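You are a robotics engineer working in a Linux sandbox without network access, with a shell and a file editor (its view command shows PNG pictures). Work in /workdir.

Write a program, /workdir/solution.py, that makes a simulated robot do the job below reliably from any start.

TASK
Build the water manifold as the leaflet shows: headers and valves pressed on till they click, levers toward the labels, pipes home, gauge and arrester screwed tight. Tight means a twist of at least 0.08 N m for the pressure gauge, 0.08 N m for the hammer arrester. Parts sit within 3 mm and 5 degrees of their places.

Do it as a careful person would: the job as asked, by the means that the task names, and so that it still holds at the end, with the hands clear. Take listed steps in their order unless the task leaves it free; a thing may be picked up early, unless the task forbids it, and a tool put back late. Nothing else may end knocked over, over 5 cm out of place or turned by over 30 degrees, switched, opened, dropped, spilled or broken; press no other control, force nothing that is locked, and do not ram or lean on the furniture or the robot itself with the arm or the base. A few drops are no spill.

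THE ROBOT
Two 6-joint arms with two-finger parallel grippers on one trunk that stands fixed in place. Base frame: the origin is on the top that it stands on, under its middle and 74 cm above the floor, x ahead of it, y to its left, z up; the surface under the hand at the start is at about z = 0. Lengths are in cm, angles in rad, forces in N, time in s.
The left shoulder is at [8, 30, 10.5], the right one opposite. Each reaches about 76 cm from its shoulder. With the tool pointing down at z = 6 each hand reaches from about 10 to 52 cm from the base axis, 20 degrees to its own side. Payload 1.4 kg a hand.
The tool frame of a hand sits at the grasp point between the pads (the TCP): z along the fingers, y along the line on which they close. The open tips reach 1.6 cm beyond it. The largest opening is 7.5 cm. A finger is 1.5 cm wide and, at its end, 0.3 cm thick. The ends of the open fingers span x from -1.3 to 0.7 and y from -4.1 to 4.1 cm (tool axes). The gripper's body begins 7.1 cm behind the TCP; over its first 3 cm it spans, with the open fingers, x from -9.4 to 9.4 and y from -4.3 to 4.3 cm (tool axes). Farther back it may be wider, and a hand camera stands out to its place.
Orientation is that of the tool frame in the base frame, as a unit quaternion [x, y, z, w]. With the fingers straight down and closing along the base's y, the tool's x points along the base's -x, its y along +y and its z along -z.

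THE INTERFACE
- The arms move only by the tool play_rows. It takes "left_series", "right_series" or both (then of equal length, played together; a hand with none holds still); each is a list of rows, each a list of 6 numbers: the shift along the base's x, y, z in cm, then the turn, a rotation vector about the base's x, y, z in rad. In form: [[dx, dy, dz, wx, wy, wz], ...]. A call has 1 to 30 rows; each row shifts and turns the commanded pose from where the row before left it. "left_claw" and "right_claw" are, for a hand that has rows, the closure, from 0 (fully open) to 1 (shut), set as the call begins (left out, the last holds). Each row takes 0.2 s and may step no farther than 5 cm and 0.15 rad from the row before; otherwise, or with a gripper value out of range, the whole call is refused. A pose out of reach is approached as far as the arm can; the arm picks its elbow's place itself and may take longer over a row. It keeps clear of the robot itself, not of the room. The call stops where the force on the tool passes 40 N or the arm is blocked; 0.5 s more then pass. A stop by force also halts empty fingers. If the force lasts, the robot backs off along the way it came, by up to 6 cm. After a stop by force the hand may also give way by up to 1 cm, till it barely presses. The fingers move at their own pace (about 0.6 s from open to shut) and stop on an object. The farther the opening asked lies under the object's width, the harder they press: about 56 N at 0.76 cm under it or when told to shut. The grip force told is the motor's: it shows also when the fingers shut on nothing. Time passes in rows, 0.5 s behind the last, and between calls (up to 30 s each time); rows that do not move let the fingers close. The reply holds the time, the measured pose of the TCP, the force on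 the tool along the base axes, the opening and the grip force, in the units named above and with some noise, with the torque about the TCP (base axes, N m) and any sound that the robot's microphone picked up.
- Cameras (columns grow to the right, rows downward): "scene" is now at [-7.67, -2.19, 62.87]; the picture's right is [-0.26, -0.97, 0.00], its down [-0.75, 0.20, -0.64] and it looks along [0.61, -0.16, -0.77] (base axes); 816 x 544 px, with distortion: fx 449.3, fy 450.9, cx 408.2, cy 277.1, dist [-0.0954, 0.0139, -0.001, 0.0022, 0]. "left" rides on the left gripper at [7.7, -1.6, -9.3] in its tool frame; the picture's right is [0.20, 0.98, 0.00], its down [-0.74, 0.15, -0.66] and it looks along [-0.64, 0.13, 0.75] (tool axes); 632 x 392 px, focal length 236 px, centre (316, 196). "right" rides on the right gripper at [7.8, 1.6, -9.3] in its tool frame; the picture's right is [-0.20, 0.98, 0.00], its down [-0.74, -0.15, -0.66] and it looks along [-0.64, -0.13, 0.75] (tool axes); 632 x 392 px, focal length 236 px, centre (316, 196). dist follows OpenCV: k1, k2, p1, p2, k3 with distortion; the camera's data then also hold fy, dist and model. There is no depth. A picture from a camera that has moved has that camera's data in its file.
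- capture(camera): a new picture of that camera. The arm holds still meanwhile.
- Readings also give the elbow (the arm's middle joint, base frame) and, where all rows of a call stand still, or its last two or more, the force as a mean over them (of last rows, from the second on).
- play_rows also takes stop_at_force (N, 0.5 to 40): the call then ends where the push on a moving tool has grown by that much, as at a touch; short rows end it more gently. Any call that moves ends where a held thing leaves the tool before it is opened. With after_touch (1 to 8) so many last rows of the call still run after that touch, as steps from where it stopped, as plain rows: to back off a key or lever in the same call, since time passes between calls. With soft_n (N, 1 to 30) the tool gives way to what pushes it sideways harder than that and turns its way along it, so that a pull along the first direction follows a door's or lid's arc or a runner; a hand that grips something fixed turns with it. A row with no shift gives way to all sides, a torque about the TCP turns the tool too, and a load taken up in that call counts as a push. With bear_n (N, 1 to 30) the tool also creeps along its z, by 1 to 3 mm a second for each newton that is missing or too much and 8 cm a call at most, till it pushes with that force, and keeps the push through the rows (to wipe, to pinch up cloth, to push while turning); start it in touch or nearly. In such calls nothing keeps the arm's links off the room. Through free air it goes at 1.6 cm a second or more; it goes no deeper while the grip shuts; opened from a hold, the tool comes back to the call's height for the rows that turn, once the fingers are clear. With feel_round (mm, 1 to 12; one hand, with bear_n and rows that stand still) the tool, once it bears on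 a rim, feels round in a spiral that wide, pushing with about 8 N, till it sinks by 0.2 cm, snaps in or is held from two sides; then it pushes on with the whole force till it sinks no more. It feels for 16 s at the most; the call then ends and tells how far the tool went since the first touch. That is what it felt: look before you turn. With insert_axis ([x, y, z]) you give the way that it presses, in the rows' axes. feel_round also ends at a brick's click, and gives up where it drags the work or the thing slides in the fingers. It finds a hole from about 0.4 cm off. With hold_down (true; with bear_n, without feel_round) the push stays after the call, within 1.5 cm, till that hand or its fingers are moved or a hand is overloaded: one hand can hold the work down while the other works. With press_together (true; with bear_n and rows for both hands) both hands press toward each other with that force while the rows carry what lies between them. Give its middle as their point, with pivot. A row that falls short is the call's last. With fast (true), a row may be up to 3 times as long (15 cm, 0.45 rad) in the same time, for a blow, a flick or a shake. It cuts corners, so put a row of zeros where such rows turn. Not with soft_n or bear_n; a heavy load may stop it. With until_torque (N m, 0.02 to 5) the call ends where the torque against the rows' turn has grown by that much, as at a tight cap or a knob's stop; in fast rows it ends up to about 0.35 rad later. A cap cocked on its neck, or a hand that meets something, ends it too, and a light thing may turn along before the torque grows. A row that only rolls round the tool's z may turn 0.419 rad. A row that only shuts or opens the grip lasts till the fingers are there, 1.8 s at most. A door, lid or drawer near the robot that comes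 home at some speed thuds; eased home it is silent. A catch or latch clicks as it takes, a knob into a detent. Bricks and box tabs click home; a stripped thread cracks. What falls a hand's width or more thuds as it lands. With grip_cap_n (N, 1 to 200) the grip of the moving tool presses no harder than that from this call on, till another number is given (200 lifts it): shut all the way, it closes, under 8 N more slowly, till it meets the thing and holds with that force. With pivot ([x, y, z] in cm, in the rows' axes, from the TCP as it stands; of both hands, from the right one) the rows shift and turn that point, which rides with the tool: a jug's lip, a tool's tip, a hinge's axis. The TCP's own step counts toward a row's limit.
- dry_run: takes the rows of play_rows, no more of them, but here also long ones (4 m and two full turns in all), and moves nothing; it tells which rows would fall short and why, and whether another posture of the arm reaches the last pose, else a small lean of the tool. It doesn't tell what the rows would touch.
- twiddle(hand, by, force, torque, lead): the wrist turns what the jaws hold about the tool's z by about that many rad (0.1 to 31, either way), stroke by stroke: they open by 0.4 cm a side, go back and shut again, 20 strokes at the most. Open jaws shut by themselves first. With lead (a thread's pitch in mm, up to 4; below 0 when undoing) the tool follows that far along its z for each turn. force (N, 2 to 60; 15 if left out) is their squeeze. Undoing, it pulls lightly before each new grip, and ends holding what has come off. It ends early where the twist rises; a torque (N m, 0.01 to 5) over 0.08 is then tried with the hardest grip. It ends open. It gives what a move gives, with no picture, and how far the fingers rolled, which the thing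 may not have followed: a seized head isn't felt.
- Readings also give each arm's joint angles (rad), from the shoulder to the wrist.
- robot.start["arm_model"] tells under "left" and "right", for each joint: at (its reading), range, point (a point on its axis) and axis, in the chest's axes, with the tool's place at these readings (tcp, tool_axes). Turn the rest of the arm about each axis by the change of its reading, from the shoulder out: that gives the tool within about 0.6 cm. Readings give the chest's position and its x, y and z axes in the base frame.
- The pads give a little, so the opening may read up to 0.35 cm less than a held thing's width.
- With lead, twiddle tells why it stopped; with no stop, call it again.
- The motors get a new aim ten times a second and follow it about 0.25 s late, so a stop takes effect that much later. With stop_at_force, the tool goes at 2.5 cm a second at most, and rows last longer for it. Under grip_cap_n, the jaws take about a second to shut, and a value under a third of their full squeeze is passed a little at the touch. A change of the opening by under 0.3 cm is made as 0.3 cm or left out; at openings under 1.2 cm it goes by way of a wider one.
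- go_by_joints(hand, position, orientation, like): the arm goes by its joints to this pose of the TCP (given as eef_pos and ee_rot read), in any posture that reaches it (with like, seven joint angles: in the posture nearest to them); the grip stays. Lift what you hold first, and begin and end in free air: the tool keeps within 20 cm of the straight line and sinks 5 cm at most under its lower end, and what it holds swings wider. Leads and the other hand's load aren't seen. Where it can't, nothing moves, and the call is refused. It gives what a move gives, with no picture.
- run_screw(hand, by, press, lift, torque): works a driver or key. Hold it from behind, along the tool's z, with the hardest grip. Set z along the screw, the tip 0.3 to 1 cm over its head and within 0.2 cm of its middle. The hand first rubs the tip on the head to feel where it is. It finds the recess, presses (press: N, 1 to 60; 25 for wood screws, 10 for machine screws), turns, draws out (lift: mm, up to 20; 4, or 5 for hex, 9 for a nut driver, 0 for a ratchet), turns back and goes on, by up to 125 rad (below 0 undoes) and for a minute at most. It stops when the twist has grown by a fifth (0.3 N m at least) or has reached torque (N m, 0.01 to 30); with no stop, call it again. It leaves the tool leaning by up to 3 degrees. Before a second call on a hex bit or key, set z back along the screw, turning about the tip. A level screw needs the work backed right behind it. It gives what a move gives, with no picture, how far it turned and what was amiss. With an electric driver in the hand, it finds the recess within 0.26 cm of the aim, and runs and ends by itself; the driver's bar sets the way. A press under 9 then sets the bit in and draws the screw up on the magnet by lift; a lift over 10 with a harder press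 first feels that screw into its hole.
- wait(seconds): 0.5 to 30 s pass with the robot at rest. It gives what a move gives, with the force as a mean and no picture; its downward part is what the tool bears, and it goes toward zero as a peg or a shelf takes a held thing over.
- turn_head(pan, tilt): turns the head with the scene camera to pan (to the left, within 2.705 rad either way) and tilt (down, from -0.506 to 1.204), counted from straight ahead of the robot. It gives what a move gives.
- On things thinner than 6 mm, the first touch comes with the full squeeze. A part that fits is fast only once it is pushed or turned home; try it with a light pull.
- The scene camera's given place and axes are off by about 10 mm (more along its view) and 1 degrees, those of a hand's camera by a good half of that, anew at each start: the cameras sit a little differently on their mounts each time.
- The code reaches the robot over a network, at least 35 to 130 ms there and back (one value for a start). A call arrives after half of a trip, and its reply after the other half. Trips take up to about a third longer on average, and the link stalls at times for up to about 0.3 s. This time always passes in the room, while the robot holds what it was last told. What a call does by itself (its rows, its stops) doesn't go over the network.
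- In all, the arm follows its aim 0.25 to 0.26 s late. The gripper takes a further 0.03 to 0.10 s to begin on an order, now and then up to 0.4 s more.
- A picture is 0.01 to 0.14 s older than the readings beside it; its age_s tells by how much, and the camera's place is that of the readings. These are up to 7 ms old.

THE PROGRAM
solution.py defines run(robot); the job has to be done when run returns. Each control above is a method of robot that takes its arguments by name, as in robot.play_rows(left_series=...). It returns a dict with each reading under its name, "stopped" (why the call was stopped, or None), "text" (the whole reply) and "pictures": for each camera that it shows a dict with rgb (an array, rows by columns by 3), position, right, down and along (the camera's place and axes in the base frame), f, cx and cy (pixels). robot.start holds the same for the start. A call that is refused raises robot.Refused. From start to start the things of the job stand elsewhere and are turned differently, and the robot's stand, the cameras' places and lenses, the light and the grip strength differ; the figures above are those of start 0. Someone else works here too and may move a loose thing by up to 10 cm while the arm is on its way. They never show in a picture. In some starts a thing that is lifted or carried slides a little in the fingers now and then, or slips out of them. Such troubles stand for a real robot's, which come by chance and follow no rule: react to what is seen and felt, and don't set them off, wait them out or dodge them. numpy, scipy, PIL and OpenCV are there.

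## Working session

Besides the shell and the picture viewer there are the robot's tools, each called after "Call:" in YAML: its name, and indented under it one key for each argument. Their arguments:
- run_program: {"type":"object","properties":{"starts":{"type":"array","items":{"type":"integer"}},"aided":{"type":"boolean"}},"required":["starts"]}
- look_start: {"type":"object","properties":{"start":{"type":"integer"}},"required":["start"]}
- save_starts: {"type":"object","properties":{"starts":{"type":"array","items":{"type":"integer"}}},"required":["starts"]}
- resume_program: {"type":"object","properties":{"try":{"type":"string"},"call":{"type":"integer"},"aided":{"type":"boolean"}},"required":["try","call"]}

Start 0 reads:
time: 0.0
left_eef_pos: [39.85, 29.28, 11.54]
left_ee_rot: [-0.004, 1.0, -0.01, -0.001]
left_force: [0.1, -0.1, -0.2]
left_torque: [-0.02, 0.01, 0.01]
left_width: 7.5
left_finger_force: 0.0
left_joint angles: [0.009, 0.435, 0.0, 1.333, 1.375, 1.552, 0.017]
left_elbow: [19.1, 29.9, 34.49]
right_eef_pos: [17.97, -52.58, 12.2]
right_ee_rot: [0.008, 1.0, 0.011, -0.01]
right_force: [0.3, -0.2, 0.4]
right_torque: [-0.03, 0.02, -0.01]
right_width: 7.5
right_finger_force: 0.0
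right_joint angles: [-0.944, 0.056, 0.0, 1.784, 1.332, 1.573, -0.927]
right_elbow: [7.99, -32.81, 36.89]
chest position: [-0.0, -0.01, 10.5]
chest axes: [[1.0, 0.0, 0.0], [0.0, 1.0, 0.0], [0.0, 0.0, 1.0]]
head pan, tilt: [-0.258, 0.881]
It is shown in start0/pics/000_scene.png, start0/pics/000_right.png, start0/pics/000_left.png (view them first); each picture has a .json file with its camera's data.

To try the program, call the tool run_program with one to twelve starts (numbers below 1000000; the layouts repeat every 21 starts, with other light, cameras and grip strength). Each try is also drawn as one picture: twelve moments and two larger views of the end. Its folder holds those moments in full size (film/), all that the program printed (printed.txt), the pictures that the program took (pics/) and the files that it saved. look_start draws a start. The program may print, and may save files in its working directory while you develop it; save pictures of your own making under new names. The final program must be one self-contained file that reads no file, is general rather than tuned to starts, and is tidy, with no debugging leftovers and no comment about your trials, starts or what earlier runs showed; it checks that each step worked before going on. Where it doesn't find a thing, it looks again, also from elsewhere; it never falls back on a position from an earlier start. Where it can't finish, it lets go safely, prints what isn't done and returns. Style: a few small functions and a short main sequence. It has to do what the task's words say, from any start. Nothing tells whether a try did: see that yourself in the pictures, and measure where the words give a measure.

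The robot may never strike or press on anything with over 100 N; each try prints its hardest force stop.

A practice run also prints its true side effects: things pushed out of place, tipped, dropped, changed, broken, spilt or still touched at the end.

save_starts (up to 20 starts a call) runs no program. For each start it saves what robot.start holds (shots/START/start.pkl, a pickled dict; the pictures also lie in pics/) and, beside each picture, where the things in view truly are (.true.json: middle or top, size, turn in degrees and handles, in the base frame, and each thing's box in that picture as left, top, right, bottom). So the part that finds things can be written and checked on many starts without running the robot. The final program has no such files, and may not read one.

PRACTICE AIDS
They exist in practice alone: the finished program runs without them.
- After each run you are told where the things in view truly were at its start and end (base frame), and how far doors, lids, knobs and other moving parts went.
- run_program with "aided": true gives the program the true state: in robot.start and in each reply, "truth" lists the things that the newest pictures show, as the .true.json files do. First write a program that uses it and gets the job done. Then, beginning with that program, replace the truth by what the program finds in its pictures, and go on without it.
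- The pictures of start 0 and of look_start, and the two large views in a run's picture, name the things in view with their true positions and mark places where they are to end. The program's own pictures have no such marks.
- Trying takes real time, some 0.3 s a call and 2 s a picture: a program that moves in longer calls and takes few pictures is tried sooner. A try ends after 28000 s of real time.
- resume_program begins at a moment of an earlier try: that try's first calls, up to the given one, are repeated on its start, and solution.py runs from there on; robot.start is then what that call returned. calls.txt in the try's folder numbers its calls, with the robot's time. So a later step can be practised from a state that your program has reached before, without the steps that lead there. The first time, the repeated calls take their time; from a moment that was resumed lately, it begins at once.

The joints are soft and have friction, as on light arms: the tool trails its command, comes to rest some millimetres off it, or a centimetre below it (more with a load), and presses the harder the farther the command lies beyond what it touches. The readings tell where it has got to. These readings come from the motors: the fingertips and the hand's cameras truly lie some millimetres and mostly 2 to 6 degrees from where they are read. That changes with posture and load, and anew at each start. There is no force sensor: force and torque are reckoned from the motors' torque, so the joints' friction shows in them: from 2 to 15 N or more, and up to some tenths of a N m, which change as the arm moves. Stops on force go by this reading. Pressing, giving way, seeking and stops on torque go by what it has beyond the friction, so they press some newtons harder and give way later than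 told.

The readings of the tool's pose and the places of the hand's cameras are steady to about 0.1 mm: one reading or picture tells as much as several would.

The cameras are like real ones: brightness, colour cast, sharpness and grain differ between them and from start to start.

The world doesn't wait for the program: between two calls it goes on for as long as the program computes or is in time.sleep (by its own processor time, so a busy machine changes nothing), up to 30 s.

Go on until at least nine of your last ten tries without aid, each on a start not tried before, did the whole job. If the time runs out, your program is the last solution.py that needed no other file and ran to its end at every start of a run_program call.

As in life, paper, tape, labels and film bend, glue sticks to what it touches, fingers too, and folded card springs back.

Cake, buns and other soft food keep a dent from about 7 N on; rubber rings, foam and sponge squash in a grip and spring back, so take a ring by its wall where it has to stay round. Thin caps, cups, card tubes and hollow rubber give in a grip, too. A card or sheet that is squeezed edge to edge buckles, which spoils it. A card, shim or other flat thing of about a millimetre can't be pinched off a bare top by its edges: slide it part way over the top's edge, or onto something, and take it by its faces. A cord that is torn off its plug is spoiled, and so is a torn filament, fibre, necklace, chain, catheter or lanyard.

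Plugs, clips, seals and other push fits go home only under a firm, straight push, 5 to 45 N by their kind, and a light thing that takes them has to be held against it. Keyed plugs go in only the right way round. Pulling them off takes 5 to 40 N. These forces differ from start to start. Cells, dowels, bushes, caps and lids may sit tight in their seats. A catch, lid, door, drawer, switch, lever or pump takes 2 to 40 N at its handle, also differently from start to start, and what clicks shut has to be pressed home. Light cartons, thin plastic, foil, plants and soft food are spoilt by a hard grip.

```bash
cd /workdir; ls -laR . | head -50; cat start0/pics/*.json; nproc; python3 -c "import numpy, scipy, cv2; print(numpy.__version__, scipy.__version__, cv2.__version__)"
```

```text
.:
total 16
drwxr-xr-x  4 agent agent 4096 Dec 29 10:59 .
drwxr-xr-x 22 root  root  4096 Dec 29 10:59 ..
drwxr-xr-x  2 agent agent 4096 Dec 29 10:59 pics
drwxr-xr-x  3 agent agent 4096 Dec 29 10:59 start0

./pics:
total 8
drwxr-xr-x 2 agent agent 4096 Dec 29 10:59 .
drwxr-xr-x 4 agent agent 4096 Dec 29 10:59 ..

./start0:
total 12
drwxr-xr-x 3 agent agent 4096 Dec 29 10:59 .
drwxr-xr-x 4 agent agent 4096 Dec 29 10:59 ..
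drwxr-xr-x 2 agent agent 4096 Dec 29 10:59 pics

./start0/pics:
total 1380
drwxr-xr-x 2 agent agent   4096 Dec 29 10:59 .
drwxr-xr-x 3 agent agent   4096 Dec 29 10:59 ..
-rw-r--r-- 1 agent agent    194 Jan  1  1970 000_left.json
-rw-r--r-- 1 agent agent 321512 Jan  1  1970 000_left.png
-rw-r--r-- 1 agent agent    197 Jan  1  1970 000_right.json
-rw-r--r-- 1 agent agent 332605 Jan  1  1970 000_right.png
-rw-r--r-- 1 agent agent    274 Jan  1  1970 000_scene.json
-rw-r--r-- 1 agent agent 731151 Jan  1  1970 000_scene.png
{"position": [32.17, 27.86, 21.0], "right": [-0.2124, 0.977, -0.0196], "down": [0.7369, 0.1733, 0.6534], "along": [0.6417, 0.1243, -0.7568], "f": 235.7, "cx": 316.0, "cy": 196.0, "age_s": 0.037}{"position": [10.48, -51.07, 21.68], "right": [0.2187, 0.9756, 0.0185], "down": [0.7485, -0.1799, 0.6383], "along": [0.6261, -0.1257, -0.7695], "f": 235.7, "cx": 316.0, "cy": 196.0, "age_s": 0.017}{"position": [-7.67, -2.19, 62.87], "right": [-0.2554, -0.9668, 0.0], "down": [-0.7465, 0.1972, -0.6355], "along": [0.6144, -0.1623, -0.7721], "f": 449.3, "cx": 408.2, "cy": 277.1, "fy": 450.9, "dist": [-0.0954, 0.0139, -0.001, 0.0022, 0], "model": "radial", "age_s": 0.033}2
2.3.5 1.16.1 4.12.0
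```

View /workdir/start0/pics/000_scene.png

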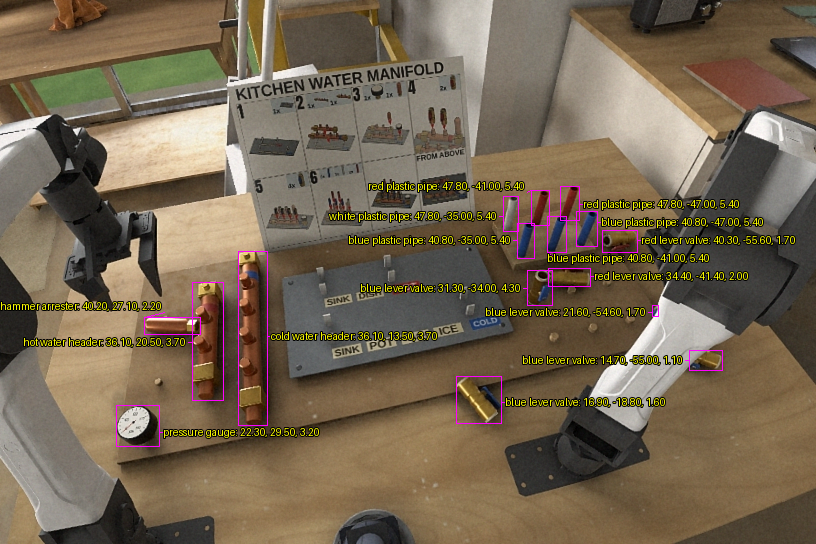

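View /workdir/start0/pics/000_right.png

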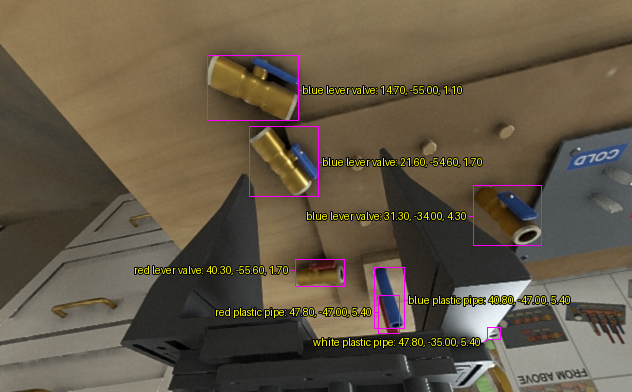

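View /workdir/start0/pics/000_left.png

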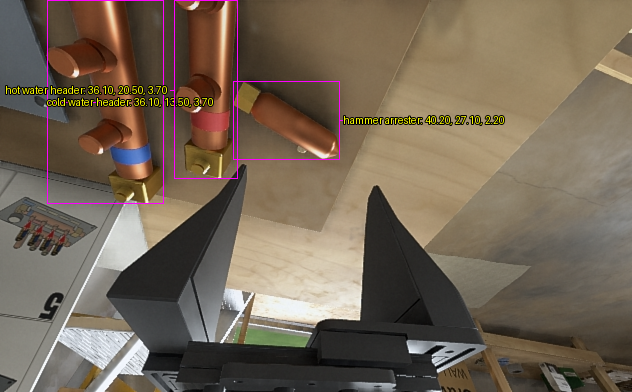

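Call:
save_starts:
  starts: [0,1,2,3,4,5,6,7,8,9,10,11,12,13,14,15,16,17,18,19]

```text
shots/0: start.pkl, pics/000_scene.true.json, pics/000_right.true.json, pics/000_left.true.json
shots/1: start.pkl, pics/000_scene.true.json, pics/000_right.true.json, pics/000_left.true.json
shots/2: start.pkl, pics/000_scene.true.json, pics/000_right.true.json, pics/000_left.true.json
shots/3: start.pkl, pics/000_scene.true.json, pics/000_right.true.json, pics/000_left.true.json
shots/4: start.pkl, pics/000_scene.true.json, pics/000_right.true.json, pics/000_left.true.json
shots/5: start.pkl, pics/000_scene.true.json, pics/000_right.true.json, pics/000_left.true.json
shots/6: start.pkl, pics/000_scene.true.json, pics/000_right.true.json, pics/000_left.true.json
shots/7: start.pkl, pics/000_scene.true.json, pics/000_right.true.json, pics/000_left.true.json
shots/8: start.pkl, pics/000_scene.true.json, pics/000_right.true.json, pics/000_left.true.json
shots/9: start.pkl, pics/000_scene.true.json, pics/000_right.true.json, pics/000_left.true.json
shots/10: start.pkl, pics/000_scene.true.json, pics/000_right.true.json, pics/000_left.true.json
shots/11: start.pkl, pics/000_scene.true.json, pics/000_right.true.json, pics/000_left.true.json
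shots/12: start.pkl, pics/000_scene.true.json, pics/000_right.true.json, pics/000_left.true.json
shots/13: start.pkl, pics/000_scene.true.json, pics/000_right.true.json, pics/000_left.true.json
shots/14: start.pkl, pics/000_scene.true.json, pics/000_right.true.json, pics/000_left.true.json
shots/15: start.pkl, pics/000_scene.true.json, pics/000_right.true.json, pics/000_left.true.json
shots/16: start.pkl, pics/000_scene.true.json, pics/000_right.true.json, pics/000_left.true.json
shots/17: start.pkl, pics/000_scene.true.json, pics/000_right.true.json, pics/000_left.true.json
shots/18: start.pkl, pics/000_scene.true.json, pics/000_right.true.json, pics/000_left.true.json
shots/19: start.pkl, pics/000_scene.true.json, pics/000_right.true.json, pics/000_left.true.json
```

Call:
look_start:
  start: 1

```text
time: 0.0
left_eef_pos: [40.01, 29.3, 11.62]
left_ee_rot: [-0.003, 1.0, -0.01, 0.003]
left_force: [-0.3, 0.6, 0.0]
left_torque: [0.0, -0.03, -0.01]
left_width: 7.5
left_finger_force: 0.1
left_joint angles: [0.009, 0.435, 0.0, 1.33, 1.374, 1.552, 0.016]
left_elbow: [19.12, 29.88, 34.51]
right_eef_pos: [17.25, -53.2, 12.2]
right_ee_rot: [0.009, 1.0, 0.007, -0.009]
right_force: [0.3, 0.7, 0.1]
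right_torque: [-0.01, 0.0, 0.0]
right_width: 7.5
right_finger_force: 0.1
right_joint angles: [-0.974, 0.051, 0.0, 1.789, 1.325, 1.578, -0.958]
right_elbow: [7.9, -32.8, 36.92]
chest position: [0.01, 0.0, 10.5]
chest axes: [[1.0, 0.0, 0.0], [0.0, 1.0, 0.0], [0.0, 0.0, 1.0]]
head pan, tilt: [-0.307, 0.869]
pictures: runs/002_start1/pics/000_scene.png, runs/002_start1/pics/000_right.png, runs/002_start1/pics/000_left.png
```

```bash
cd /workdir; ls -R shots/0 runs; cat shots/0/pics/000_scene.true.json; python3 -c "
import pickle
d=pickle.load(open('shots/0/start.pkl','rb'))
for k,v in d.items():
    if k!='pictures': print(k, v)
print({k:{kk:(vv if kk!='rgb' else vv.shape) for kk,vv in v.items()} for k,v in d['pictures'].items()})
"
```

```text
runs:
002_start1

runs/002_start1:
pics

runs/002_start1/pics:
000_left.json
000_left.png
000_right.json
000_right.png
000_scene.json
000_scene.png

shots/0:
pics
start.pkl

shots/0/pics:
000_left.json
000_left.png
000_left.true.json
000_right.json
000_right.png
000_right.true.json
000_scene.json
000_scene.png
000_scene.true.json
{"time_s": 0.0, "things": [{"name": "blue plastic pipe", "centre": [40.8, -35.0, 5.4], "size": [1.6, 1.6, 9.0], "yaw": -90.0, "tilt": 0, "foot_top_z": [0.9, 9.9], "box": [517, 223, 534, 258]}, {"name": "blue plastic pipe", "centre": [40.8, -41.0, 5.4], "size": [1.6, 1.6, 9.0], "yaw": -90.0, "tilt": 0, "foot_top_z": [0.9, 9.9], "box": [547, 216, 566, 252]}, {"name": "blue plastic pipe", "centre": [40.8, -47.0, 5.4], "size": [1.6, 1.6, 9.0], "yaw": -90.0, "tilt": 0, "foot_top_z": [0.9, 9.9], "box": [576, 211, 597, 246]}, {"name": "white plastic pipe", "centre": [47.8, -35.0, 5.4], "size": [1.6, 1.6, 9.0], "yaw": -90.0, "tilt": 0, "foot_top_z": [0.9, 9.9], "box": [503, 196, 518, 231]}, {"name": "red plastic pipe",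 "centre": [47.8, -41.0, 5.4], "size": [1.6, 1.6, 9.0], "yaw": -90.0, "tilt": 0, "foot_top_z": [0.9, 9.9], "box": [531, 190, 549, 225]}, {"name": "red plastic pipe", "centre": [47.8, -47.0, 5.4], "size": [1.6, 1.6, 9.0], "yaw": -90.0, "tilt": 0, "foot_top_z": [0.9, 9.9], "box": [560, 186, 579, 220]}, {"name": "cold water header", "centre": [36.1, 13.5, 3.7], "size": [31.8, 3.2, 5.6], "yaw": 0.0, "tilt": 0, "foot_top_z": [0.9, 6.5], "box": [238, 251, 267, 425]}, {"name": "pressure gauge", "centre": [22.3, 29.5, 3.2], "size": [5.0, 5.0, 4.6], "yaw": -96.0, "tilt": 0, "foot_top_z": [0.9, 5.5], "box": [116, 405, 159, 446]}, {"name": "blue lever valve", "centre": [21.6, -54.6, 1.7], "size": [2.4, 3.4, 6.8], "yaw": -124.0, "tilt": 81, "foot_top_z": [-0.1, 3.6], "box": [652, 305, 658, 316]}, {"name": "blue lever valve", "centre": [16.9, -18.8, 1.6], "size": [2.4, 3.4, 6.8], "yaw": -99.0, "tilt": 99, "foot_top_z": [-0.5, 3.7], "box": [456, 376, 501, 423]}, {"name": "blue lever valve", "centre": [14.7, -55.0, 1.1], "size": [2.4, 3.4, 6.8], "yaw": 141.0, "tilt": 90, "foot_top_z": [-0.5, 2.6], "box": [689, 350, 722, 370]}, {"name": "blue lever valve", "centre": [31.3, -34.0, 4.3], "size": [2.4, 3.4, 6.8], "yaw": -90.0, "tilt": 0, "foot_top_z": [0.9, 7.7], "box": [527, 270, 552, 305]}, {"name": "hot water header", "centre": [36.1, 20.5, 3.7], "size": [20.8, 3.2, 5.6], "yaw": 0.0, "tilt": 0, "foot_top_z": [0.9, 6.5], "box": [192, 282, 223, 400]}, {"name": "hammer arrester", "centre": [40.2, 27.1, 2.2], "size": [2.5, 2.5, 9.4], "yaw": -16.0, "tilt": 90, "foot_top_z": [0.6, 3.7], "box": [144, 317, 200, 334]}, {"name": "red lever valve", "centre": [40.3, -55.6, 1.7], "size": [2.4, 3.4, 6.8], "yaw": -135.0, "tilt": 79, "foot_top_z": [-0.5, 3.9], "box": [602, 230, 637, 252]}, {"name": "red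 lever valve", "centre": [34.4, -41.4, 2.0], "size": [2.4, 3.4, 6.8], "yaw": -19.0, "tilt": 90, "foot_top_z": [0.4, 3.5], "box": [548, 268, 590, 286]}]}stopped None
text time: 0.0
left_eef_pos: [39.85, 29.28, 11.54]
left_ee_rot: [-0.004, 1.0, -0.01, -0.001]
left_force: [0.1, -0.1, -0.2]
left_torque: [-0.02, 0.01, 0.01]
left_width: 7.5
left_finger_force: 0.0
left_joint angles: [0.009, 0.435, 0.0, 1.333, 1.375, 1.552, 0.017]
left_elbow: [19.1, 29.9, 34.49]
right_eef_pos: [17.97, -52.58, 12.2]
right_ee_rot: [0.008, 1.0, 0.011, -0.01]
right_force: [0.3, -0.2, 0.4]
right_torque: [-0.03, 0.02, -0.01]
right_width: 7.5
right_finger_force: 0.0
right_joint angles: [-0.944, 0.056, 0.0, 1.784, 1.332, 1.573, -0.927]
right_elbow: [7.99, -32.81, 36.89]
chest position: [-0.0, -0.01, 10.5]
chest axes: [[1.0, 0.0, 0.0], [0.0, 1.0, 0.0], [0.0, 0.0, 1.0]]
head pan, tilt: [-0.258, 0.881]
time 0.0
left_eef_pos [39.85, 29.28, 11.54]
left_ee_rot [-0.004, 1.0, -0.01, -0.001]
left_force [0.1, -0.1, -0.2]
left_torque [-0.02, 0.01, 0.01]
left_width 7.5
left_finger_force 0.0
left_joint angles [0.009, 0.435, 0.0, 1.333, 1.375, 1.552, 0.017]
left_elbow [19.1, 29.9, 34.49]
right_eef_pos [17.97, -52.58, 12.2]
right_ee_rot [0.008, 1.0, 0.011, -0.01]
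right_force [0.3, -0.2, 0.4]
right_torque [-0.03, 0.02, -0.01]
right_width 7.5
right_finger_force 0.0
right_joint angles [-0.944, 0.056, 0.0, 1.784, 1.332, 1.573, -0.927]
right_elbow [7.99, -32.81, 36.89]
chest position [-0.0, -0.01, 10.5]
chest axes [[1.0, 0.0, 0.0], [0.0, 1.0, 0.0], [0.0, 0.0, 1.0]]
head pan, tilt [-0.258, 0.881]
arm_model {'left': {'at': [0.00855, 0.43389, 0.0, 1.33273, 1.37584, 1.5509, 0.01798], 'range': [[-2.58309, 3.01942], [-1.53589, 2.05949], [0.0, 0.0], [0.03491, 3.05433], [-1.53589, 1.53589], [0.03491, 3.10669], [-2.05949, 2.05949]], 'point': [[6.0, 30.0, -4.09], [8.0, 29.98, 0.0], [8.0, 29.98, 0.0], [19.1, 29.89, 23.96], [44.3, 29.67, 25.07], [48.24, 29.64, 17.67], [44.29, 29.61, 14.14]], 'axis': [[0.0, 0.0, -1.0], [0.0085, 1.0, 0.0], [0.0, 0.0, 0.0], [0.0085, 1.0, 0.0], [0.0085, 1.0, 0.0], [1.0, -0.0085, -0.0009], [0.0011, 0.0199, 0.9998]], 'slides': [False, False, False, False, False, False, False], 'tcp': [39.87, 29.3, 1.05], 'tool_axes': [[-1.0, -0.0096, 0.0013], [-0.0096, 0.9998, -0.0199], [-0.0011, -0.0199, -0.9998]]}, 'right': {'at': [-0.94352, 0.0562, 0.0, 1.78425, 1.33204, 1.57341, -0.92729], 'range': [[-2.58309, 3.01942], [-1.53589, 2.05949], [0.0, 0.0], [0.03491, 3.05433], [-1.53589, 1.53589], [0.03491, 3.10669], [-2.05949, 2.05949]], 'point': [[6.0, -30.0, -4.09], [7.18, -31.62, 0.0], [7.18, -31.62, 0.0], [8.05, -32.82, 26.36], [22.85, -53.23, 25.62], [25.03, -56.24, 18.1], [22.64, -52.96, 14.7]], 'axis': [[0.0, 0.0, 1.0], [0.8096, 0.587, 0.0], [0.0, 0.0, 0.0], [0.8096, 0.587, 0.0], [0.8096, 0.587, 0.0], [-0.5867, 0.8092, 0.0308], [-0.0201, 0.0234, -0.9995]], 'slides': [False, False, False, False, False, False, False], 'tcp': [17.98, -52.59, 1.69], 'tool_axes': [[-0.9997, 0.0159, 0.0205], [0.0163, 0.9996, 0.0231], [-0.0201, 0.0234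, -0.9995]]}}
{'scene': {'position': array([-7.67, -2.19, 62.87]), 'right': array([-0.2554, -0.9668,  0.    ]), 'down': array([-0.7465,  0.1972, -0.6355]), 'along': array([ 0.6144, -0.1623, -0.7721]), 'f': 449.3, 'cx': 408.2, 'cy': 277.1, 'fy': 450.9, 'dist': array([-0.0954,  0.0139, -0.001 ,  0.0022,  0.    ]), 'model': 'radial', 'age_s': 0.033, 'rgb': (544, 816, 3)}, 'right': {'position': array([ 10.48, -51.07,  21.68]), 'right': array([0.2187, 0.9756, 0.0185]), 'down': array([ 0.7485, -0.1799,  0.6383]), 'along': array([ 0.6261, -0.1257, -0.7695]), 'f': 235.7, 'cx': 316.0, 'cy': 196.0, 'age_s': 0.017, 'rgb': (392, 632, 3)}, 'left': {'position': array([32.17, 27.86, 21.  ]), 'right': array([-0.2124,  0.977 , -0.0196]), 'down': array([0.7369, 0.1733, 0.6534]), 'along': array([ 0.6417,  0.1243, -0.7568]), 'f': 235.7, 'cx': 316.0, 'cy': 196.0, 'age_s': 0.037, 'rgb': (392, 632, 3)}}
```

View /workdir/runs/002_start1/pics/000_scene.png

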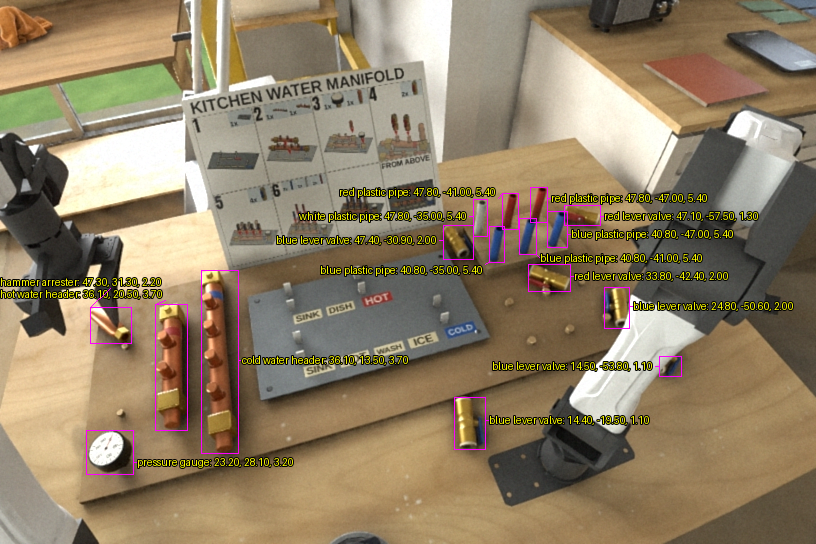

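```bash
cd /workdir; python3 -c "
import json,pickle
for s in range(20):
    seen={}
    for c in ['scene','left','right']:
        for t in json.load(open(f'shots/{s}/pics/000_{c}.true.json'))['things']:
            seen[(t['name'],tuple(t['centre']))]=t
    d=pickle.load(open(f'shots/{s}/start.pkl','rb'))
    print('---',s,d['left_eef_pos'],d['right_eef_pos'],d['head pan, tilt'], d['pictures']['scene']['position'])
    for k in sorted(seen):
        t=seen[k]
        if 'pipe' in t['name'] and s>3: continue
        print('  ',t['name'],t['centre'],t['yaw'],t['tilt'],t['foot_top_z'], {k:v for k,v in t.items() if k not in ('name','centre','yaw','tilt','foot_top_z','size','box')})
"
```

```text
--- 0 [39.85, 29.28, 11.54] [17.97, -52.58, 12.2] [-0.258, 0.881] [-7.67 -2.19 62.87]
   blue lever valve [14.7, -55.0, 1.1] 141.0 90 [-0.5, 2.6] {}
   blue lever valve [16.9, -18.8, 1.6] -99.0 99 [-0.5, 3.7] {}
   blue lever valve [21.6, -54.6, 1.7] -124.0 81 [-0.1, 3.6] {}
   blue lever valve [31.3, -34.0, 4.3] -90.0 0 [0.9, 7.7] {}
   blue plastic pipe [40.8, -47.0, 5.4] -90.0 0 [0.9, 9.9] {}
   blue plastic pipe [40.8, -41.0, 5.4] -90.0 0 [0.9, 9.9] {}
   blue plastic pipe [40.8, -35.0, 5.4] -90.0 0 [0.9, 9.9] {}
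   cold water header [36.1, 13.5, 3.7] 0.0 0 [0.9, 6.5] {}
   hammer arrester [40.2, 27.1, 2.2] -16.0 90 [0.6, 3.7] {}
   hot water header [36.1, 20.5, 3.7] 0.0 0 [0.9, 6.5] {}
   pressure gauge [22.3, 29.5, 3.2] -96.0 0 [0.9, 5.5] {}
   red lever valve [34.4, -41.4, 2.0] -19.0 90 [0.4, 3.5] {}
   red lever valve [40.3, -55.6, 1.7] -135.0 79 [-0.5, 3.9] {}
   red plastic pipe [47.8, -47.0, 5.4] -90.0 0 [0.9, 9.9] {}
   red plastic pipe [47.8, -41.0, 5.4] -90.0 0 [0.9, 9.9] {}
   white plastic pipe [47.8, -35.0, 5.4] -90.0 0 [0.9, 9.9] {}
--- 1 [40.01, 29.3, 11.62] [17.25, -53.2, 12.2] [-0.307, 0.869] [-7.71 -2.64 62.98]
   blue lever valve [14.4, -19.5, 1.1] -106.0 90 [-0.5, 2.6] {}
   blue lever valve [14.5, -53.8, 1.1] -149.0 90 [-0.5, 2.6] {}
   blue lever valve [24.8, -50.6, 2.0] 62.0 90 [0.4, 3.5] {}
   blue lever valve [47.4, -30.9, 2.0] -87.0 90 [0.4, 3.5] {}
   blue plastic pipe [40.8, -47.0, 5.4] -90.0 0 [0.9, 9.9] {}
   blue plastic pipe [40.8, -41.0, 5.4] -90.0 0 [0.9, 9.9] {}
   blue plastic pipe [40.8, -35.0, 5.4] -90.0 0 [0.9, 9.9] {}
   cold water header [36.1, 13.5, 3.7] 0.0 0 [0.9, 6.5] {}
   hammer arrester [47.3, 31.3, 2.2] -50.0 90 [0.4, 3.9] {}
   hot water header [36.1, 20.5, 3.7] 0.0 0 [0.9, 6.5] {}
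   pressure gauge [23.2, 28.1, 3.2] 112.0 0 [0.9, 5.5] {}
   red lever valve [33.8, -42.4, 2.0] 133.0 90 [0.4, 3.5] {}
   red lever valve [47.1, -57.5, 1.3] -42.0 90 [-0.3, 2.9] {}
   red plastic pipe [47.8, -47.0, 5.4] -90.0 0 [0.9, 9.9] {}
   red plastic pipe [47.8, -41.0, 5.4] -90.0 0 [0.9, 9.9] {}
   white plastic pipe [47.8, -35.0, 5.4] -90.0 0 [0.9, 9.9] {}
--- 2 [39.91, 29.28, 11.62] [18.8, -62.92, 11.66] [-0.155, 1.094] [-9.05 -1.09 61.21]
   blue lever valve [16.8, -53.6, 1.1] -12.0 90 [-0.5, 2.6] {}
   blue lever valve [16.9, -21.3, 1.6] -166.0 100 [-0.5, 3.8] {}
   blue lever valve [30.6, -37.4, 2.0] 66.0 90 [0.4, 3.5] {}
   blue lever valve [31.3, -34.0, 4.3] -90.0 0 [0.9, 7.7] {}
   blue plastic pipe [40.8, -47.0, 5.4] -90.0 0 [0.9, 9.9] {}
   blue plastic pipe [40.8, -41.0, 5.4] -90.0 0 [0.9, 9.9] {}
   blue plastic pipe [40.8, -35.0, 5.4] -90.0 0 [0.9, 9.9] {}
   cold water header [36.1, 13.5, 3.7] 0.0 0 [0.9, 6.5] {}
   hammer arrester [39.0, 32.2, 2.2] 81.0 90 [0.8, 3.5] {}
   hot water header [46.1, 19.1, 2.5] 5.0 90 [0.9, 4.1] {}
   pressure gauge [27.5, 25.8, 3.2] -90.0 0 [0.9, 5.5] {}
   red lever valve [37.7, -55.2, 1.7] -135.0 78 [-0.5, 4.0] {}
   red lever valve [45.6, -52.5, 2.0] -104.0 90 [0.4, 3.5] {}
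   red plastic pipe [47.8, -47.0, 5.4] -90.0 0 [0.9, 9.9] {}
   red plastic pipe [47.8, -41.0, 5.4] -90.0 0 [0.9, 9.9] {}
   white plastic pipe [47.8, -35.0, 5.4] -90.0 0 [0.9, 9.9] {}
--- 3 [40.01, 29.32, 11.56] [16.44, -53.45, 12.2] [-0.244, 0.845] [-7.42 -2.15 63.2 ]
   blue lever valve [23.8, -43.9, 2.0] 126.0 90 [0.4, 3.5] {}
   blue lever valve [24.8, -58.5, 1.1] -117.0 90 [-0.5, 2.6] {}
   blue lever valve [29.4, -47.4, 2.0] 3.0 90 [0.6, 3.4] {}
   blue lever valve [50.0, -23.7, 2.0] -164.0 90 [0.4, 3.5] {}
   blue plastic pipe [40.8, -47.0, 5.4] -90.0 0 [0.9, 9.9] {}
   blue plastic pipe [40.8, -41.0, 5.4] -90.0 0 [0.9, 9.9] {}
   blue plastic pipe [40.8, -35.0, 5.4] -90.0 0 [0.9, 9.9] {}
   cold water header [36.1, 13.5, 3.7] 0.0 0 [0.9, 6.5] {}
   hammer arrester [51.1, 23.0, 2.1] -129.0 90 [0.9, 3.4] {}
   hot water header [36.1, 20.5, 3.7] 0.0 0 [0.9, 6.5] {}
   pressure gauge [26.8, 30.9, 3.2] 108.0 0 [0.9, 5.5] {}
   red lever valve [35.6, -41.3, 2.0] 174.0 90 [0.4, 3.5] {}
   red lever valve [46.9, -56.2, 1.6] -156.0 81 [-0.4, 3.6] {}
   red plastic pipe [47.8, -47.0, 5.4] -90.0 0 [0.9, 9.9] {}
   red plastic pipe [47.8, -41.0, 5.4] -90.0 0 [0.9, 9.9] {}
   white plastic pipe [47.8, -35.0, 5.4] -90.0 0 [0.9, 9.9] {}
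--- 4 [40.04, 29.29, 11.62] [18.75, -62.86, 11.65] [-0.229, 1.065] [-8.91 -1.64 61.42]
   blue lever valve [18.5, -19.6, 1.9] -145.0 106 [-0.6, 4.4] {}
   blue lever valve [20.2, -57.1, 1.5] -33.0 98 [-0.5, 3.6] {}
   blue lever valve [31.0, -50.3, 2.0] 67.0 90 [0.4, 3.5] {}
   blue lever valve [31.3, -34.0, 4.3] -90.0 0 [0.9, 7.7] {}
   cold water header [34.6, 13.5, 3.7] 4.0 0 [0.9, 6.5] {}
   hammer arrester [51.1, 24.2, 2.1] -103.0 90 [0.9, 3.4] {}
   hot water header [36.1, 20.5, 3.7] 0.0 0 [0.9, 6.5] {}
   pressure gauge [30.3, 28.5, 3.2] -90.0 0 [0.9, 5.5] {}
   red lever valve [38.1, -53.6, 1.8] -93.0 90 [-0.1, 3.8] {}
   red lever valve [53.6, -51.7, 2.0] 73.0 90 [0.4, 3.5] {}
--- 5 [39.93, 29.22, 11.64] [17.12, -53.14, 12.22] [-0.202, 0.939] [-7.94 -1.65 62.4 ]
   blue lever valve [20.3, -18.0, 2.0] 171.0 90 [0.4, 3.5] {}
   blue lever valve [22.3, -36.0, 2.0] 0.0 90 [0.4, 3.5] {}
   blue lever valve [30.7, -56.0, 1.1] -95.0 90 [-0.5, 2.6] {}
   blue lever valve [31.3, -34.0, 4.3] -90.0 0 [0.9, 7.7] {}
   cold water header [36.1, 13.5, 3.7] 0.0 0 [0.9, 6.5] {}
   hammer arrester [44.2, 28.7, 2.1] 90.0 90 [0.9, 3.4] {}
   hot water header [31.6, 21.6, 2.5] -173.0 90 [0.9, 4.1] {}
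   pressure gauge [31.0, 30.5, 3.2] -45.0 0 [0.9, 5.5] {}
   red lever valve [35.9, -37.2, 2.0] -178.0 90 [0.4, 3.5] {}
   red lever valve [43.6, -55.1, 1.3] -82.0 90 [-0.3, 2.9] {}
--- 6 [39.94, 29.12, 11.05] [39.97, -29.22, 12.2] [-0.316, 1.009] [-8.66 -2.4  61.84]
   blue lever valve [16.4, -16.9, 1.1] 8.0 90 [-0.5, 2.6] {}
   blue lever valve [18.4, -24.9, 1.7] -175.0 90 [-0.4, 3.8] {}
   blue lever valve [25.8, -55.9, 1.1] 71.0 90 [-0.5, 2.6] {}
   blue lever valve [36.2, -32.8, 2.0] 165.0 90 [0.4, 3.5] {}
   cold water header [36.1, 13.5, 3.7] 0.0 0 [0.9, 6.5] {}
   hammer arrester [52.1, 26.9, 2.1] -88.0 90 [0.9, 3.4] {}
   hot water header [36.1, 20.5, 3.7] 0.0 0 [0.9, 6.5] {}
   pressure gauge [27.2, 29.1, 3.2] -175.0 0 [0.9, 5.5] {}
   red lever valve [33.9, -40.6, 2.0] 137.0 90 [0.4, 3.5] {}
   red lever valve [52.0, -34.9, 2.1] -172.0 90 [0.8, 3.4] {}
--- 7 [39.87, 29.23, 10.79] [16.11, -53.5, 13.26] [-0.206, 0.977] [-8.21 -1.63 62.09]
   blue lever valve [17.8, -49.7, 1.3] 176.0 90 [-0.3, 2.9] {}
   blue lever valve [21.6, -25.4, 2.0] -160.0 90 [0.4, 3.5] {}
   blue lever valve [22.3, -36.6, 2.0] -149.0 90 [0.4, 3.5] {}
   blue lever valve [50.4, -20.3, 2.0] 106.0 90 [0.4, 3.5] {}
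   cold water header [36.1, 13.5, 3.7] 0.0 0 [0.9, 6.5] {}
   hammer arrester [46.6, 26.9, 2.1] 167.0 90 [0.9, 3.4] {}
   hot water header [33.7, 19.9, 2.5] 174.0 90 [0.9, 4.1] {}
   pressure gauge [22.6, 29.4, 3.2] 130.0 0 [0.9, 5.5] {}
   red lever valve [38.7, -52.2, 2.0] 41.0 90 [0.4, 3.5] {}
   red lever valve [51.4, -55.7, 1.3] -109.0 90 [-0.2, 2.8] {}
--- 8 [40.06, 29.23, 11.67] [16.29, -53.38, 12.2] [-0.307, 1.019] [-8.73 -2.3  61.75]
   blue lever valve [21.9, -45.6, 2.0] -117.0 90 [0.4, 3.5] {}
   blue lever valve [24.3, -55.7, 1.5] -98.0 81 [-0.8, 3.8] {}
   blue lever valve [26.3, -36.1, 2.0] -6.0 90 [0.4, 3.5] {}
   blue lever valve [36.8, -34.3, 2.0] -6.0 90 [0.6, 3.4] {}
   cold water header [36.1, 13.5, 3.7] 0.0 0 [0.9, 6.5] {}
   hammer arrester [41.4, 31.8, 2.2] -119.0 90 [0.4, 3.9] {}
   hot water header [49.6, 23.4, 2.4] -174.0 90 [0.6, 4.1] {}
   pressure gauge [23.6, 21.3, 3.2] -46.0 0 [0.9, 5.5] {}
   red lever valve [35.2, -40.0, 2.1] 54.0 90 [0.7, 3.4] {}
   red lever valve [36.4, -50.4, 2.0] -153.0 90 [0.4, 3.5] {}
--- 9 [39.98, 29.27, 11.61] [17.94, -52.8, 12.25] [-0.026, 0.855] [-7.23 -0.23 63.11]
   blue lever valve [17.5, -14.9, 1.7] -127.0 91 [-0.4, 3.8] {}
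   blue lever valve [17.8, -24.9, 1.3] 174.0 90 [-0.3, 2.9] {}
   blue lever valve [23.3, -20.0, 2.1] 131.0 90 [0.9, 3.3] {}
   blue lever valve [35.9, -34.2, 2.0] -53.0 90 [0.4, 3.5] {}
   cold water header [36.1, 13.5, 3.7] 0.0 0 [0.9, 6.5] {}
   hammer arrester [45.9, 28.1, 2.2] -39.0 90 [0.6, 3.7] {}
   hot water header [38.6, 27.3, 2.5] -87.0 90 [0.9, 4.1] {}
   pressure gauge [21.9, 30.0, 3.2] -15.0 0 [0.9, 5.5] {}
   red lever valve [37.9, -52.8, 2.0] 89.0 90 [0.4, 3.5] {}
   red lever valve [53.3, -51.3, 1.9] 40.0 90 [0.4, 3.5] {}
--- 10 [40.02, 29.23, 11.47] [16.8, -53.16, 12.21] [-0.159, 0.834] [-7.21 -1.41 63.28]
   blue lever valve [15.0, -33.8, 1.1] -166.0 90 [-0.5, 2.6] {}
   blue lever valve [18.0, -50.6, 1.3] -180.0 90 [-0.3, 2.9] {}
   blue lever valve [25.1, -55.0, 1.8] -148.0 79 [-0.3, 3.8] {}
   blue lever valve [31.3, -34.0, 4.3] -90.0 0 [0.9, 7.7] {}
   cold water header [36.1, 13.5, 3.7] 0.0 0 [0.9, 6.5] {}
   hammer arrester [39.9, 27.3, 2.2] -6.0 90 [0.8, 3.5] {}
   hot water header [48.0, 31.8, 2.4] -110.0 90 [0.6, 4.1] {}
   pressure gauge [23.2, 28.4, 3.2] -8.0 0 [0.9, 5.5] {}
   red lever valve [34.2, -54.3, 1.7] -83.0 90 [-0.4, 3.8] {}
   red lever valve [52.5, -50.5, 2.0] -7.0 90 [0.4, 3.5] {}
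--- 11 [39.75, 29.23, 11.63] [17.02, -53.1, 12.19] [-0.084, 0.979] [-8.08 -0.67 62.07]
   blue lever valve [17.5, -19.2, 1.7] 133.0 79 [-0.5, 3.9] {}
   blue lever valve [27.8, -47.5, 2.0] 121.0 90 [0.4, 3.5] {}
   blue lever valve [28.0, -42.6, 2.0] -62.0 90 [0.4, 3.5] {}
   blue lever valve [50.5, -22.5, 2.0] 73.0 90 [0.4, 3.5] {}
   cold water header [36.1, 13.5, 3.7] 0.0 0 [0.9, 6.5] {}
   hammer arrester [50.8, 28.3, 2.1] -103.0 90 [0.7, 3.6] {}
   hot water header [36.1, 20.5, 3.7] 0.0 0 [0.9, 6.5] {}
   pressure gauge [21.5, 32.0, 3.2] 156.0 0 [0.9, 5.5] {}
   red lever valve [41.7, -56.9, 1.5] -134.0 82 [-0.8, 3.7] {}
   red lever valve [53.8, -43.8, 1.7] -7.0 90 [-0.4, 3.8] {}
--- 12 [39.92, 29.23, 11.52] [18.83, -63.04, 11.62] [-0.171, 1.03] [-8.56 -1.28 61.67]
   blue lever valve [20.1, -14.1, 2.0] -98.0 90 [0.4, 3.5] {}
   blue lever valve [21.5, -32.8, 2.0] -85.0 90 [0.4, 3.5] {}
   blue lever valve [23.7, -56.2, 1.6] -166.0 82 [-0.3, 3.5] {}
   blue lever valve [34.0, -32.5, 2.0] 16.0 90 [0.4, 3.5] {}
   cold water header [36.1, 13.5, 3.7] 0.0 0 [0.9, 6.5] {}
   hammer arrester [44.3, 32.2, 2.1] 9.0 90 [0.4, 3.9] {}
   hot water header [38.1, 32.6, 2.4] 94.0 90 [0.5, 4.2] {}
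   pressure gauge [27.1, 24.0, 3.2] 155.0 0 [0.9, 5.5] {}
   red lever valve [35.0, -55.4, 1.5] -102.0 90 [-0.5, 3.5] {}
   red lever valve [52.1, -37.8, 2.0] 160.0 90 [0.4, 3.5] {}
--- 13 [39.89, 29.19, 11.6] [16.43, -53.33, 12.22] [-0.113, 0.925] [-7.72 -0.94 62.52]
   blue lever valve [14.4, -32.9, 1.1] -160.0 90 [-0.5, 2.6] {}
   blue lever valve [18.9, -56.4, 1.1] -120.0 90 [-0.5, 2.6] {}
   blue lever valve [22.9, -28.7, 2.0] -38.0 90 [0.4, 3.5] {}
   blue lever valve [34.2, -34.0, 2.0] -176.0 90 [0.4, 3.5] {}
   cold water header [39.5, 33.3, 3.7] 7.0 0 [0.9, 6.5] {}
   hammer arrester [49.6, 22.7, 2.2] 154.0 90 [0.4, 3.9] {}
   hot water header [32.0, 22.9, 2.5] -18.0 90 [0.9, 4.1] {}
   pressure gauge [19.7, 1.8, 3.2] -135.0 0 [0.9, 5.5] {}
   red lever valve [34.8, -50.4, 2.0] -61.0 90 [0.4, 3.5] {}
   red lever valve [37.8, -55.2, 1.7] -29.0 101 [-0.3, 3.8] {}
--- 14 [39.78, 29.28, 11.48] [18.02, -52.68, 12.2] [-0.155, 0.977] [-8.15 -1.23 62.08]
   blue lever valve [16.6, -51.2, 1.6] 107.0 82 [-0.3, 3.5] {}
   blue lever valve [16.7, -13.5, 1.6] 100.0 83 [-0.2, 3.3] {}
   blue lever valve [23.0, -52.6, 2.0] -24.0 90 [0.4, 3.5] {}
   blue lever valve [50.4, -25.1, 2.0] 75.0 90 [0.4, 3.5] {}
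   cold water header [36.1, 13.5, 3.7] 0.0 0 [0.9, 6.5] {}
   hammer arrester [44.8, 26.0, 2.1] 109.0 90 [0.9, 3.4] {}
   hot water header [31.7, 29.3, 2.4] -64.0 90 [0.7, 4.1] {}
   pressure gauge [21.5, 30.9, 3.2] -73.0 0 [0.9, 5.5] {}
   red lever valve [31.4, -51.2, 2.0] 105.0 90 [0.4, 3.5] {}
   red lever valve [47.1, -52.2, 2.0] -72.0 90 [0.4, 3.5] {}
--- 15 [39.89, 29.34, 11.62] [17.31, -53.0, 12.22] [-0.197, 0.953] [-8.03 -1.59 62.28]
   blue lever valve [18.8, -21.6, 2.0] 111.0 90 [0.4, 3.5] {}
   blue lever valve [22.3, -27.9, 2.0] 104.0 90 [0.4, 3.5] {}
   blue lever valve [23.9, -56.8, 1.3] -54.0 90 [-0.3, 2.9] {}
   blue lever valve [31.3, -34.0, 4.3] -90.0 0 [0.9, 7.7] {}
   cold water header [36.1, 13.5, 3.7] 0.0 0 [0.9, 6.5] {}
   hammer arrester [33.9, 28.8, 2.1] -129.0 90 [0.9, 3.4] {}
   hot water header [39.8, 22.1, 2.5] 4.0 90 [0.9, 4.1] {}
   pressure gauge [26.3, 30.8, 3.2] 8.0 0 [0.9, 5.5] {}
   red lever valve [34.6, -41.9, 2.0] 131.0 90 [0.4, 3.5] {}
   red lever valve [37.3, -53.3, 2.0] 145.0 90 [0.4, 3.5] {}
--- 16 [39.97, 29.28, 11.45] [17.2, -53.2, 12.19] [-0.223, 0.841] [-7.35 -1.96 63.23]
   blue lever valve [16.1, -30.5, 1.5] 141.0 82 [-0.8, 3.7] {}
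   blue lever valve [17.1, -18.4, 1.3] 164.0 90 [-0.3, 2.9] {}
   blue lever valve [19.8, -56.8, 1.1] -74.0 90 [-0.5, 2.6] {}
   blue lever valve [33.9, -30.6, 2.0] 57.0 90 [0.4, 3.5] {}
   cold water header [36.1, 13.5, 3.7] 0.0 0 [0.9, 6.5] {}
   hammer arrester [46.1, 30.4, 2.2] 13.0 90 [0.8, 3.5] {}
   hot water header [36.1, 20.5, 3.7] 0.0 0 [0.9, 6.5] {}
   pressure gauge [27.1, 31.9, 3.2] 62.0 0 [0.9, 5.5] {}
   red lever valve [34.0, -55.4, 1.4] -90.0 90 [-0.4, 3.2] {}
   red lever valve [45.4, -56.8, 1.5] -53.0 99 [-0.5, 3.6] {}
--- 17 [39.86, 29.23, 11.8] [15.83, -53.77, 12.29] [-0.112, 0.993] [-8.21 -0.86 61.97]
   blue lever valve [16.9, -21.4, 1.6] 118.0 81 [-0.4, 3.7] {}
   blue lever valve [28.3, -54.0, 1.7] -96.0 90 [-0.4, 3.8] {}
   blue lever valve [29.3, -46.8, 2.0] -42.0 90 [0.4, 3.5] {}
   blue lever valve [36.5, -33.2, 2.0] -36.0 90 [0.4, 3.5] {}
   cold water header [36.1, 13.5, 3.7] 0.0 0 [0.9, 6.5] {}
   hammer arrester [41.2, 25.1, 2.2] -90.0 90 [0.6, 3.7] {}
   hot water header [36.1, 20.5, 3.7] 0.0 0 [0.9, 6.5] {}
   pressure gauge [24.6, 30.8, 3.2] 48.0 0 [0.9, 5.5] {}
   red lever valve [38.1, -51.1, 2.0] 3.0 90 [0.4, 3.5] {}
   red lever valve [43.9, -52.3, 2.0] 96.0 90 [0.4, 3.5] {}
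--- 18 [39.97, 29.27, 11.59] [17.49, -53.06, 12.21] [-0.208, 0.859] [-7.42 -1.81 63.08]
   blue lever valve [21.6, -16.7, 2.0] 99.0 90 [0.4, 3.5] {}
   blue lever valve [21.9, -43.7, 2.0] -154.0 90 [0.4, 3.5] {}
   blue lever valve [22.9, -56.9, 1.5] -32.0 98 [-0.5, 3.6] {}
   blue lever valve [36.9, -33.5, 2.1] -5.0 90 [0.8, 3.3] {}
   cold water header [32.5, 13.2, 3.7] -179.0 0 [0.9, 6.5] {}
   hammer arrester [42.6, 32.7, 2.1] -157.0 90 [0.9, 3.4] {}
   hot water header [36.1, 20.5, 3.7] 0.0 0 [0.9, 6.5] {}
   pressure gauge [22.5, 32.6, 3.2] 69.0 0 [0.9, 5.5] {}
   red lever valve [34.8, -48.5, 2.0] -29.0 90 [0.4, 3.5] {}
   red lever valve [48.2, -55.8, 1.1] 91.0 90 [-0.5, 2.6] {}
--- 19 [39.99, 29.28, 11.61] [17.88, -52.87, 12.22] [-0.204, 0.97] [-8.16 -1.61 62.14]
   blue lever valve [17.3, -14.5, 1.5] 166.0 98 [-0.5, 3.6] {}
   blue lever valve [19.8, -55.7, 1.1] -90.0 90 [-0.5, 2.6] {}
   blue lever valve [29.5, -46.6, 2.0] 147.0 90 [0.4, 3.5] {}
   blue lever valve [33.6, -32.1, 2.0] 37.0 90 [0.4, 3.5] {}
   cold water header [36.1, 13.5, 3.7] 0.0 0 [0.9, 6.5] {}
   hammer arrester [50.6, 28.6, 2.2] 50.0 90 [0.8, 3.5] {}
   hot water header [36.1, 20.5, 3.7] 0.0 0 [0.9, 6.5] {}
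   pressure gauge [28.6, 26.9, 3.2] -67.0 0 [0.9, 5.5] {}
   red lever valve [35.1, -49.3, 2.0] 156.0 90 [0.4, 3.5] {}
   red lever valve [52.9, -40.5, 2.0] 165.0 90 [0.4, 3.5] {}
```

```bash
cd /workdir; mkdir -p v; python3 -c "
from PIL import Image
ims=[Image.open(f'shots/{s}/pics/000_scene.png') for s in range(20)]
for k in range(0,20,4):
    W=Image.new('RGB',(816*2,544*2))
    for i in range(4): W.paste(ims[k+i],((i%2)*816,(i//2)*544))
    W.save(f'v/m{k}.png')
ims[0].crop((220,50,490,260)).resize((1620,1260),Image.LANCZOS).save('v/leaf.png')
"
```

```text
(no output)
```

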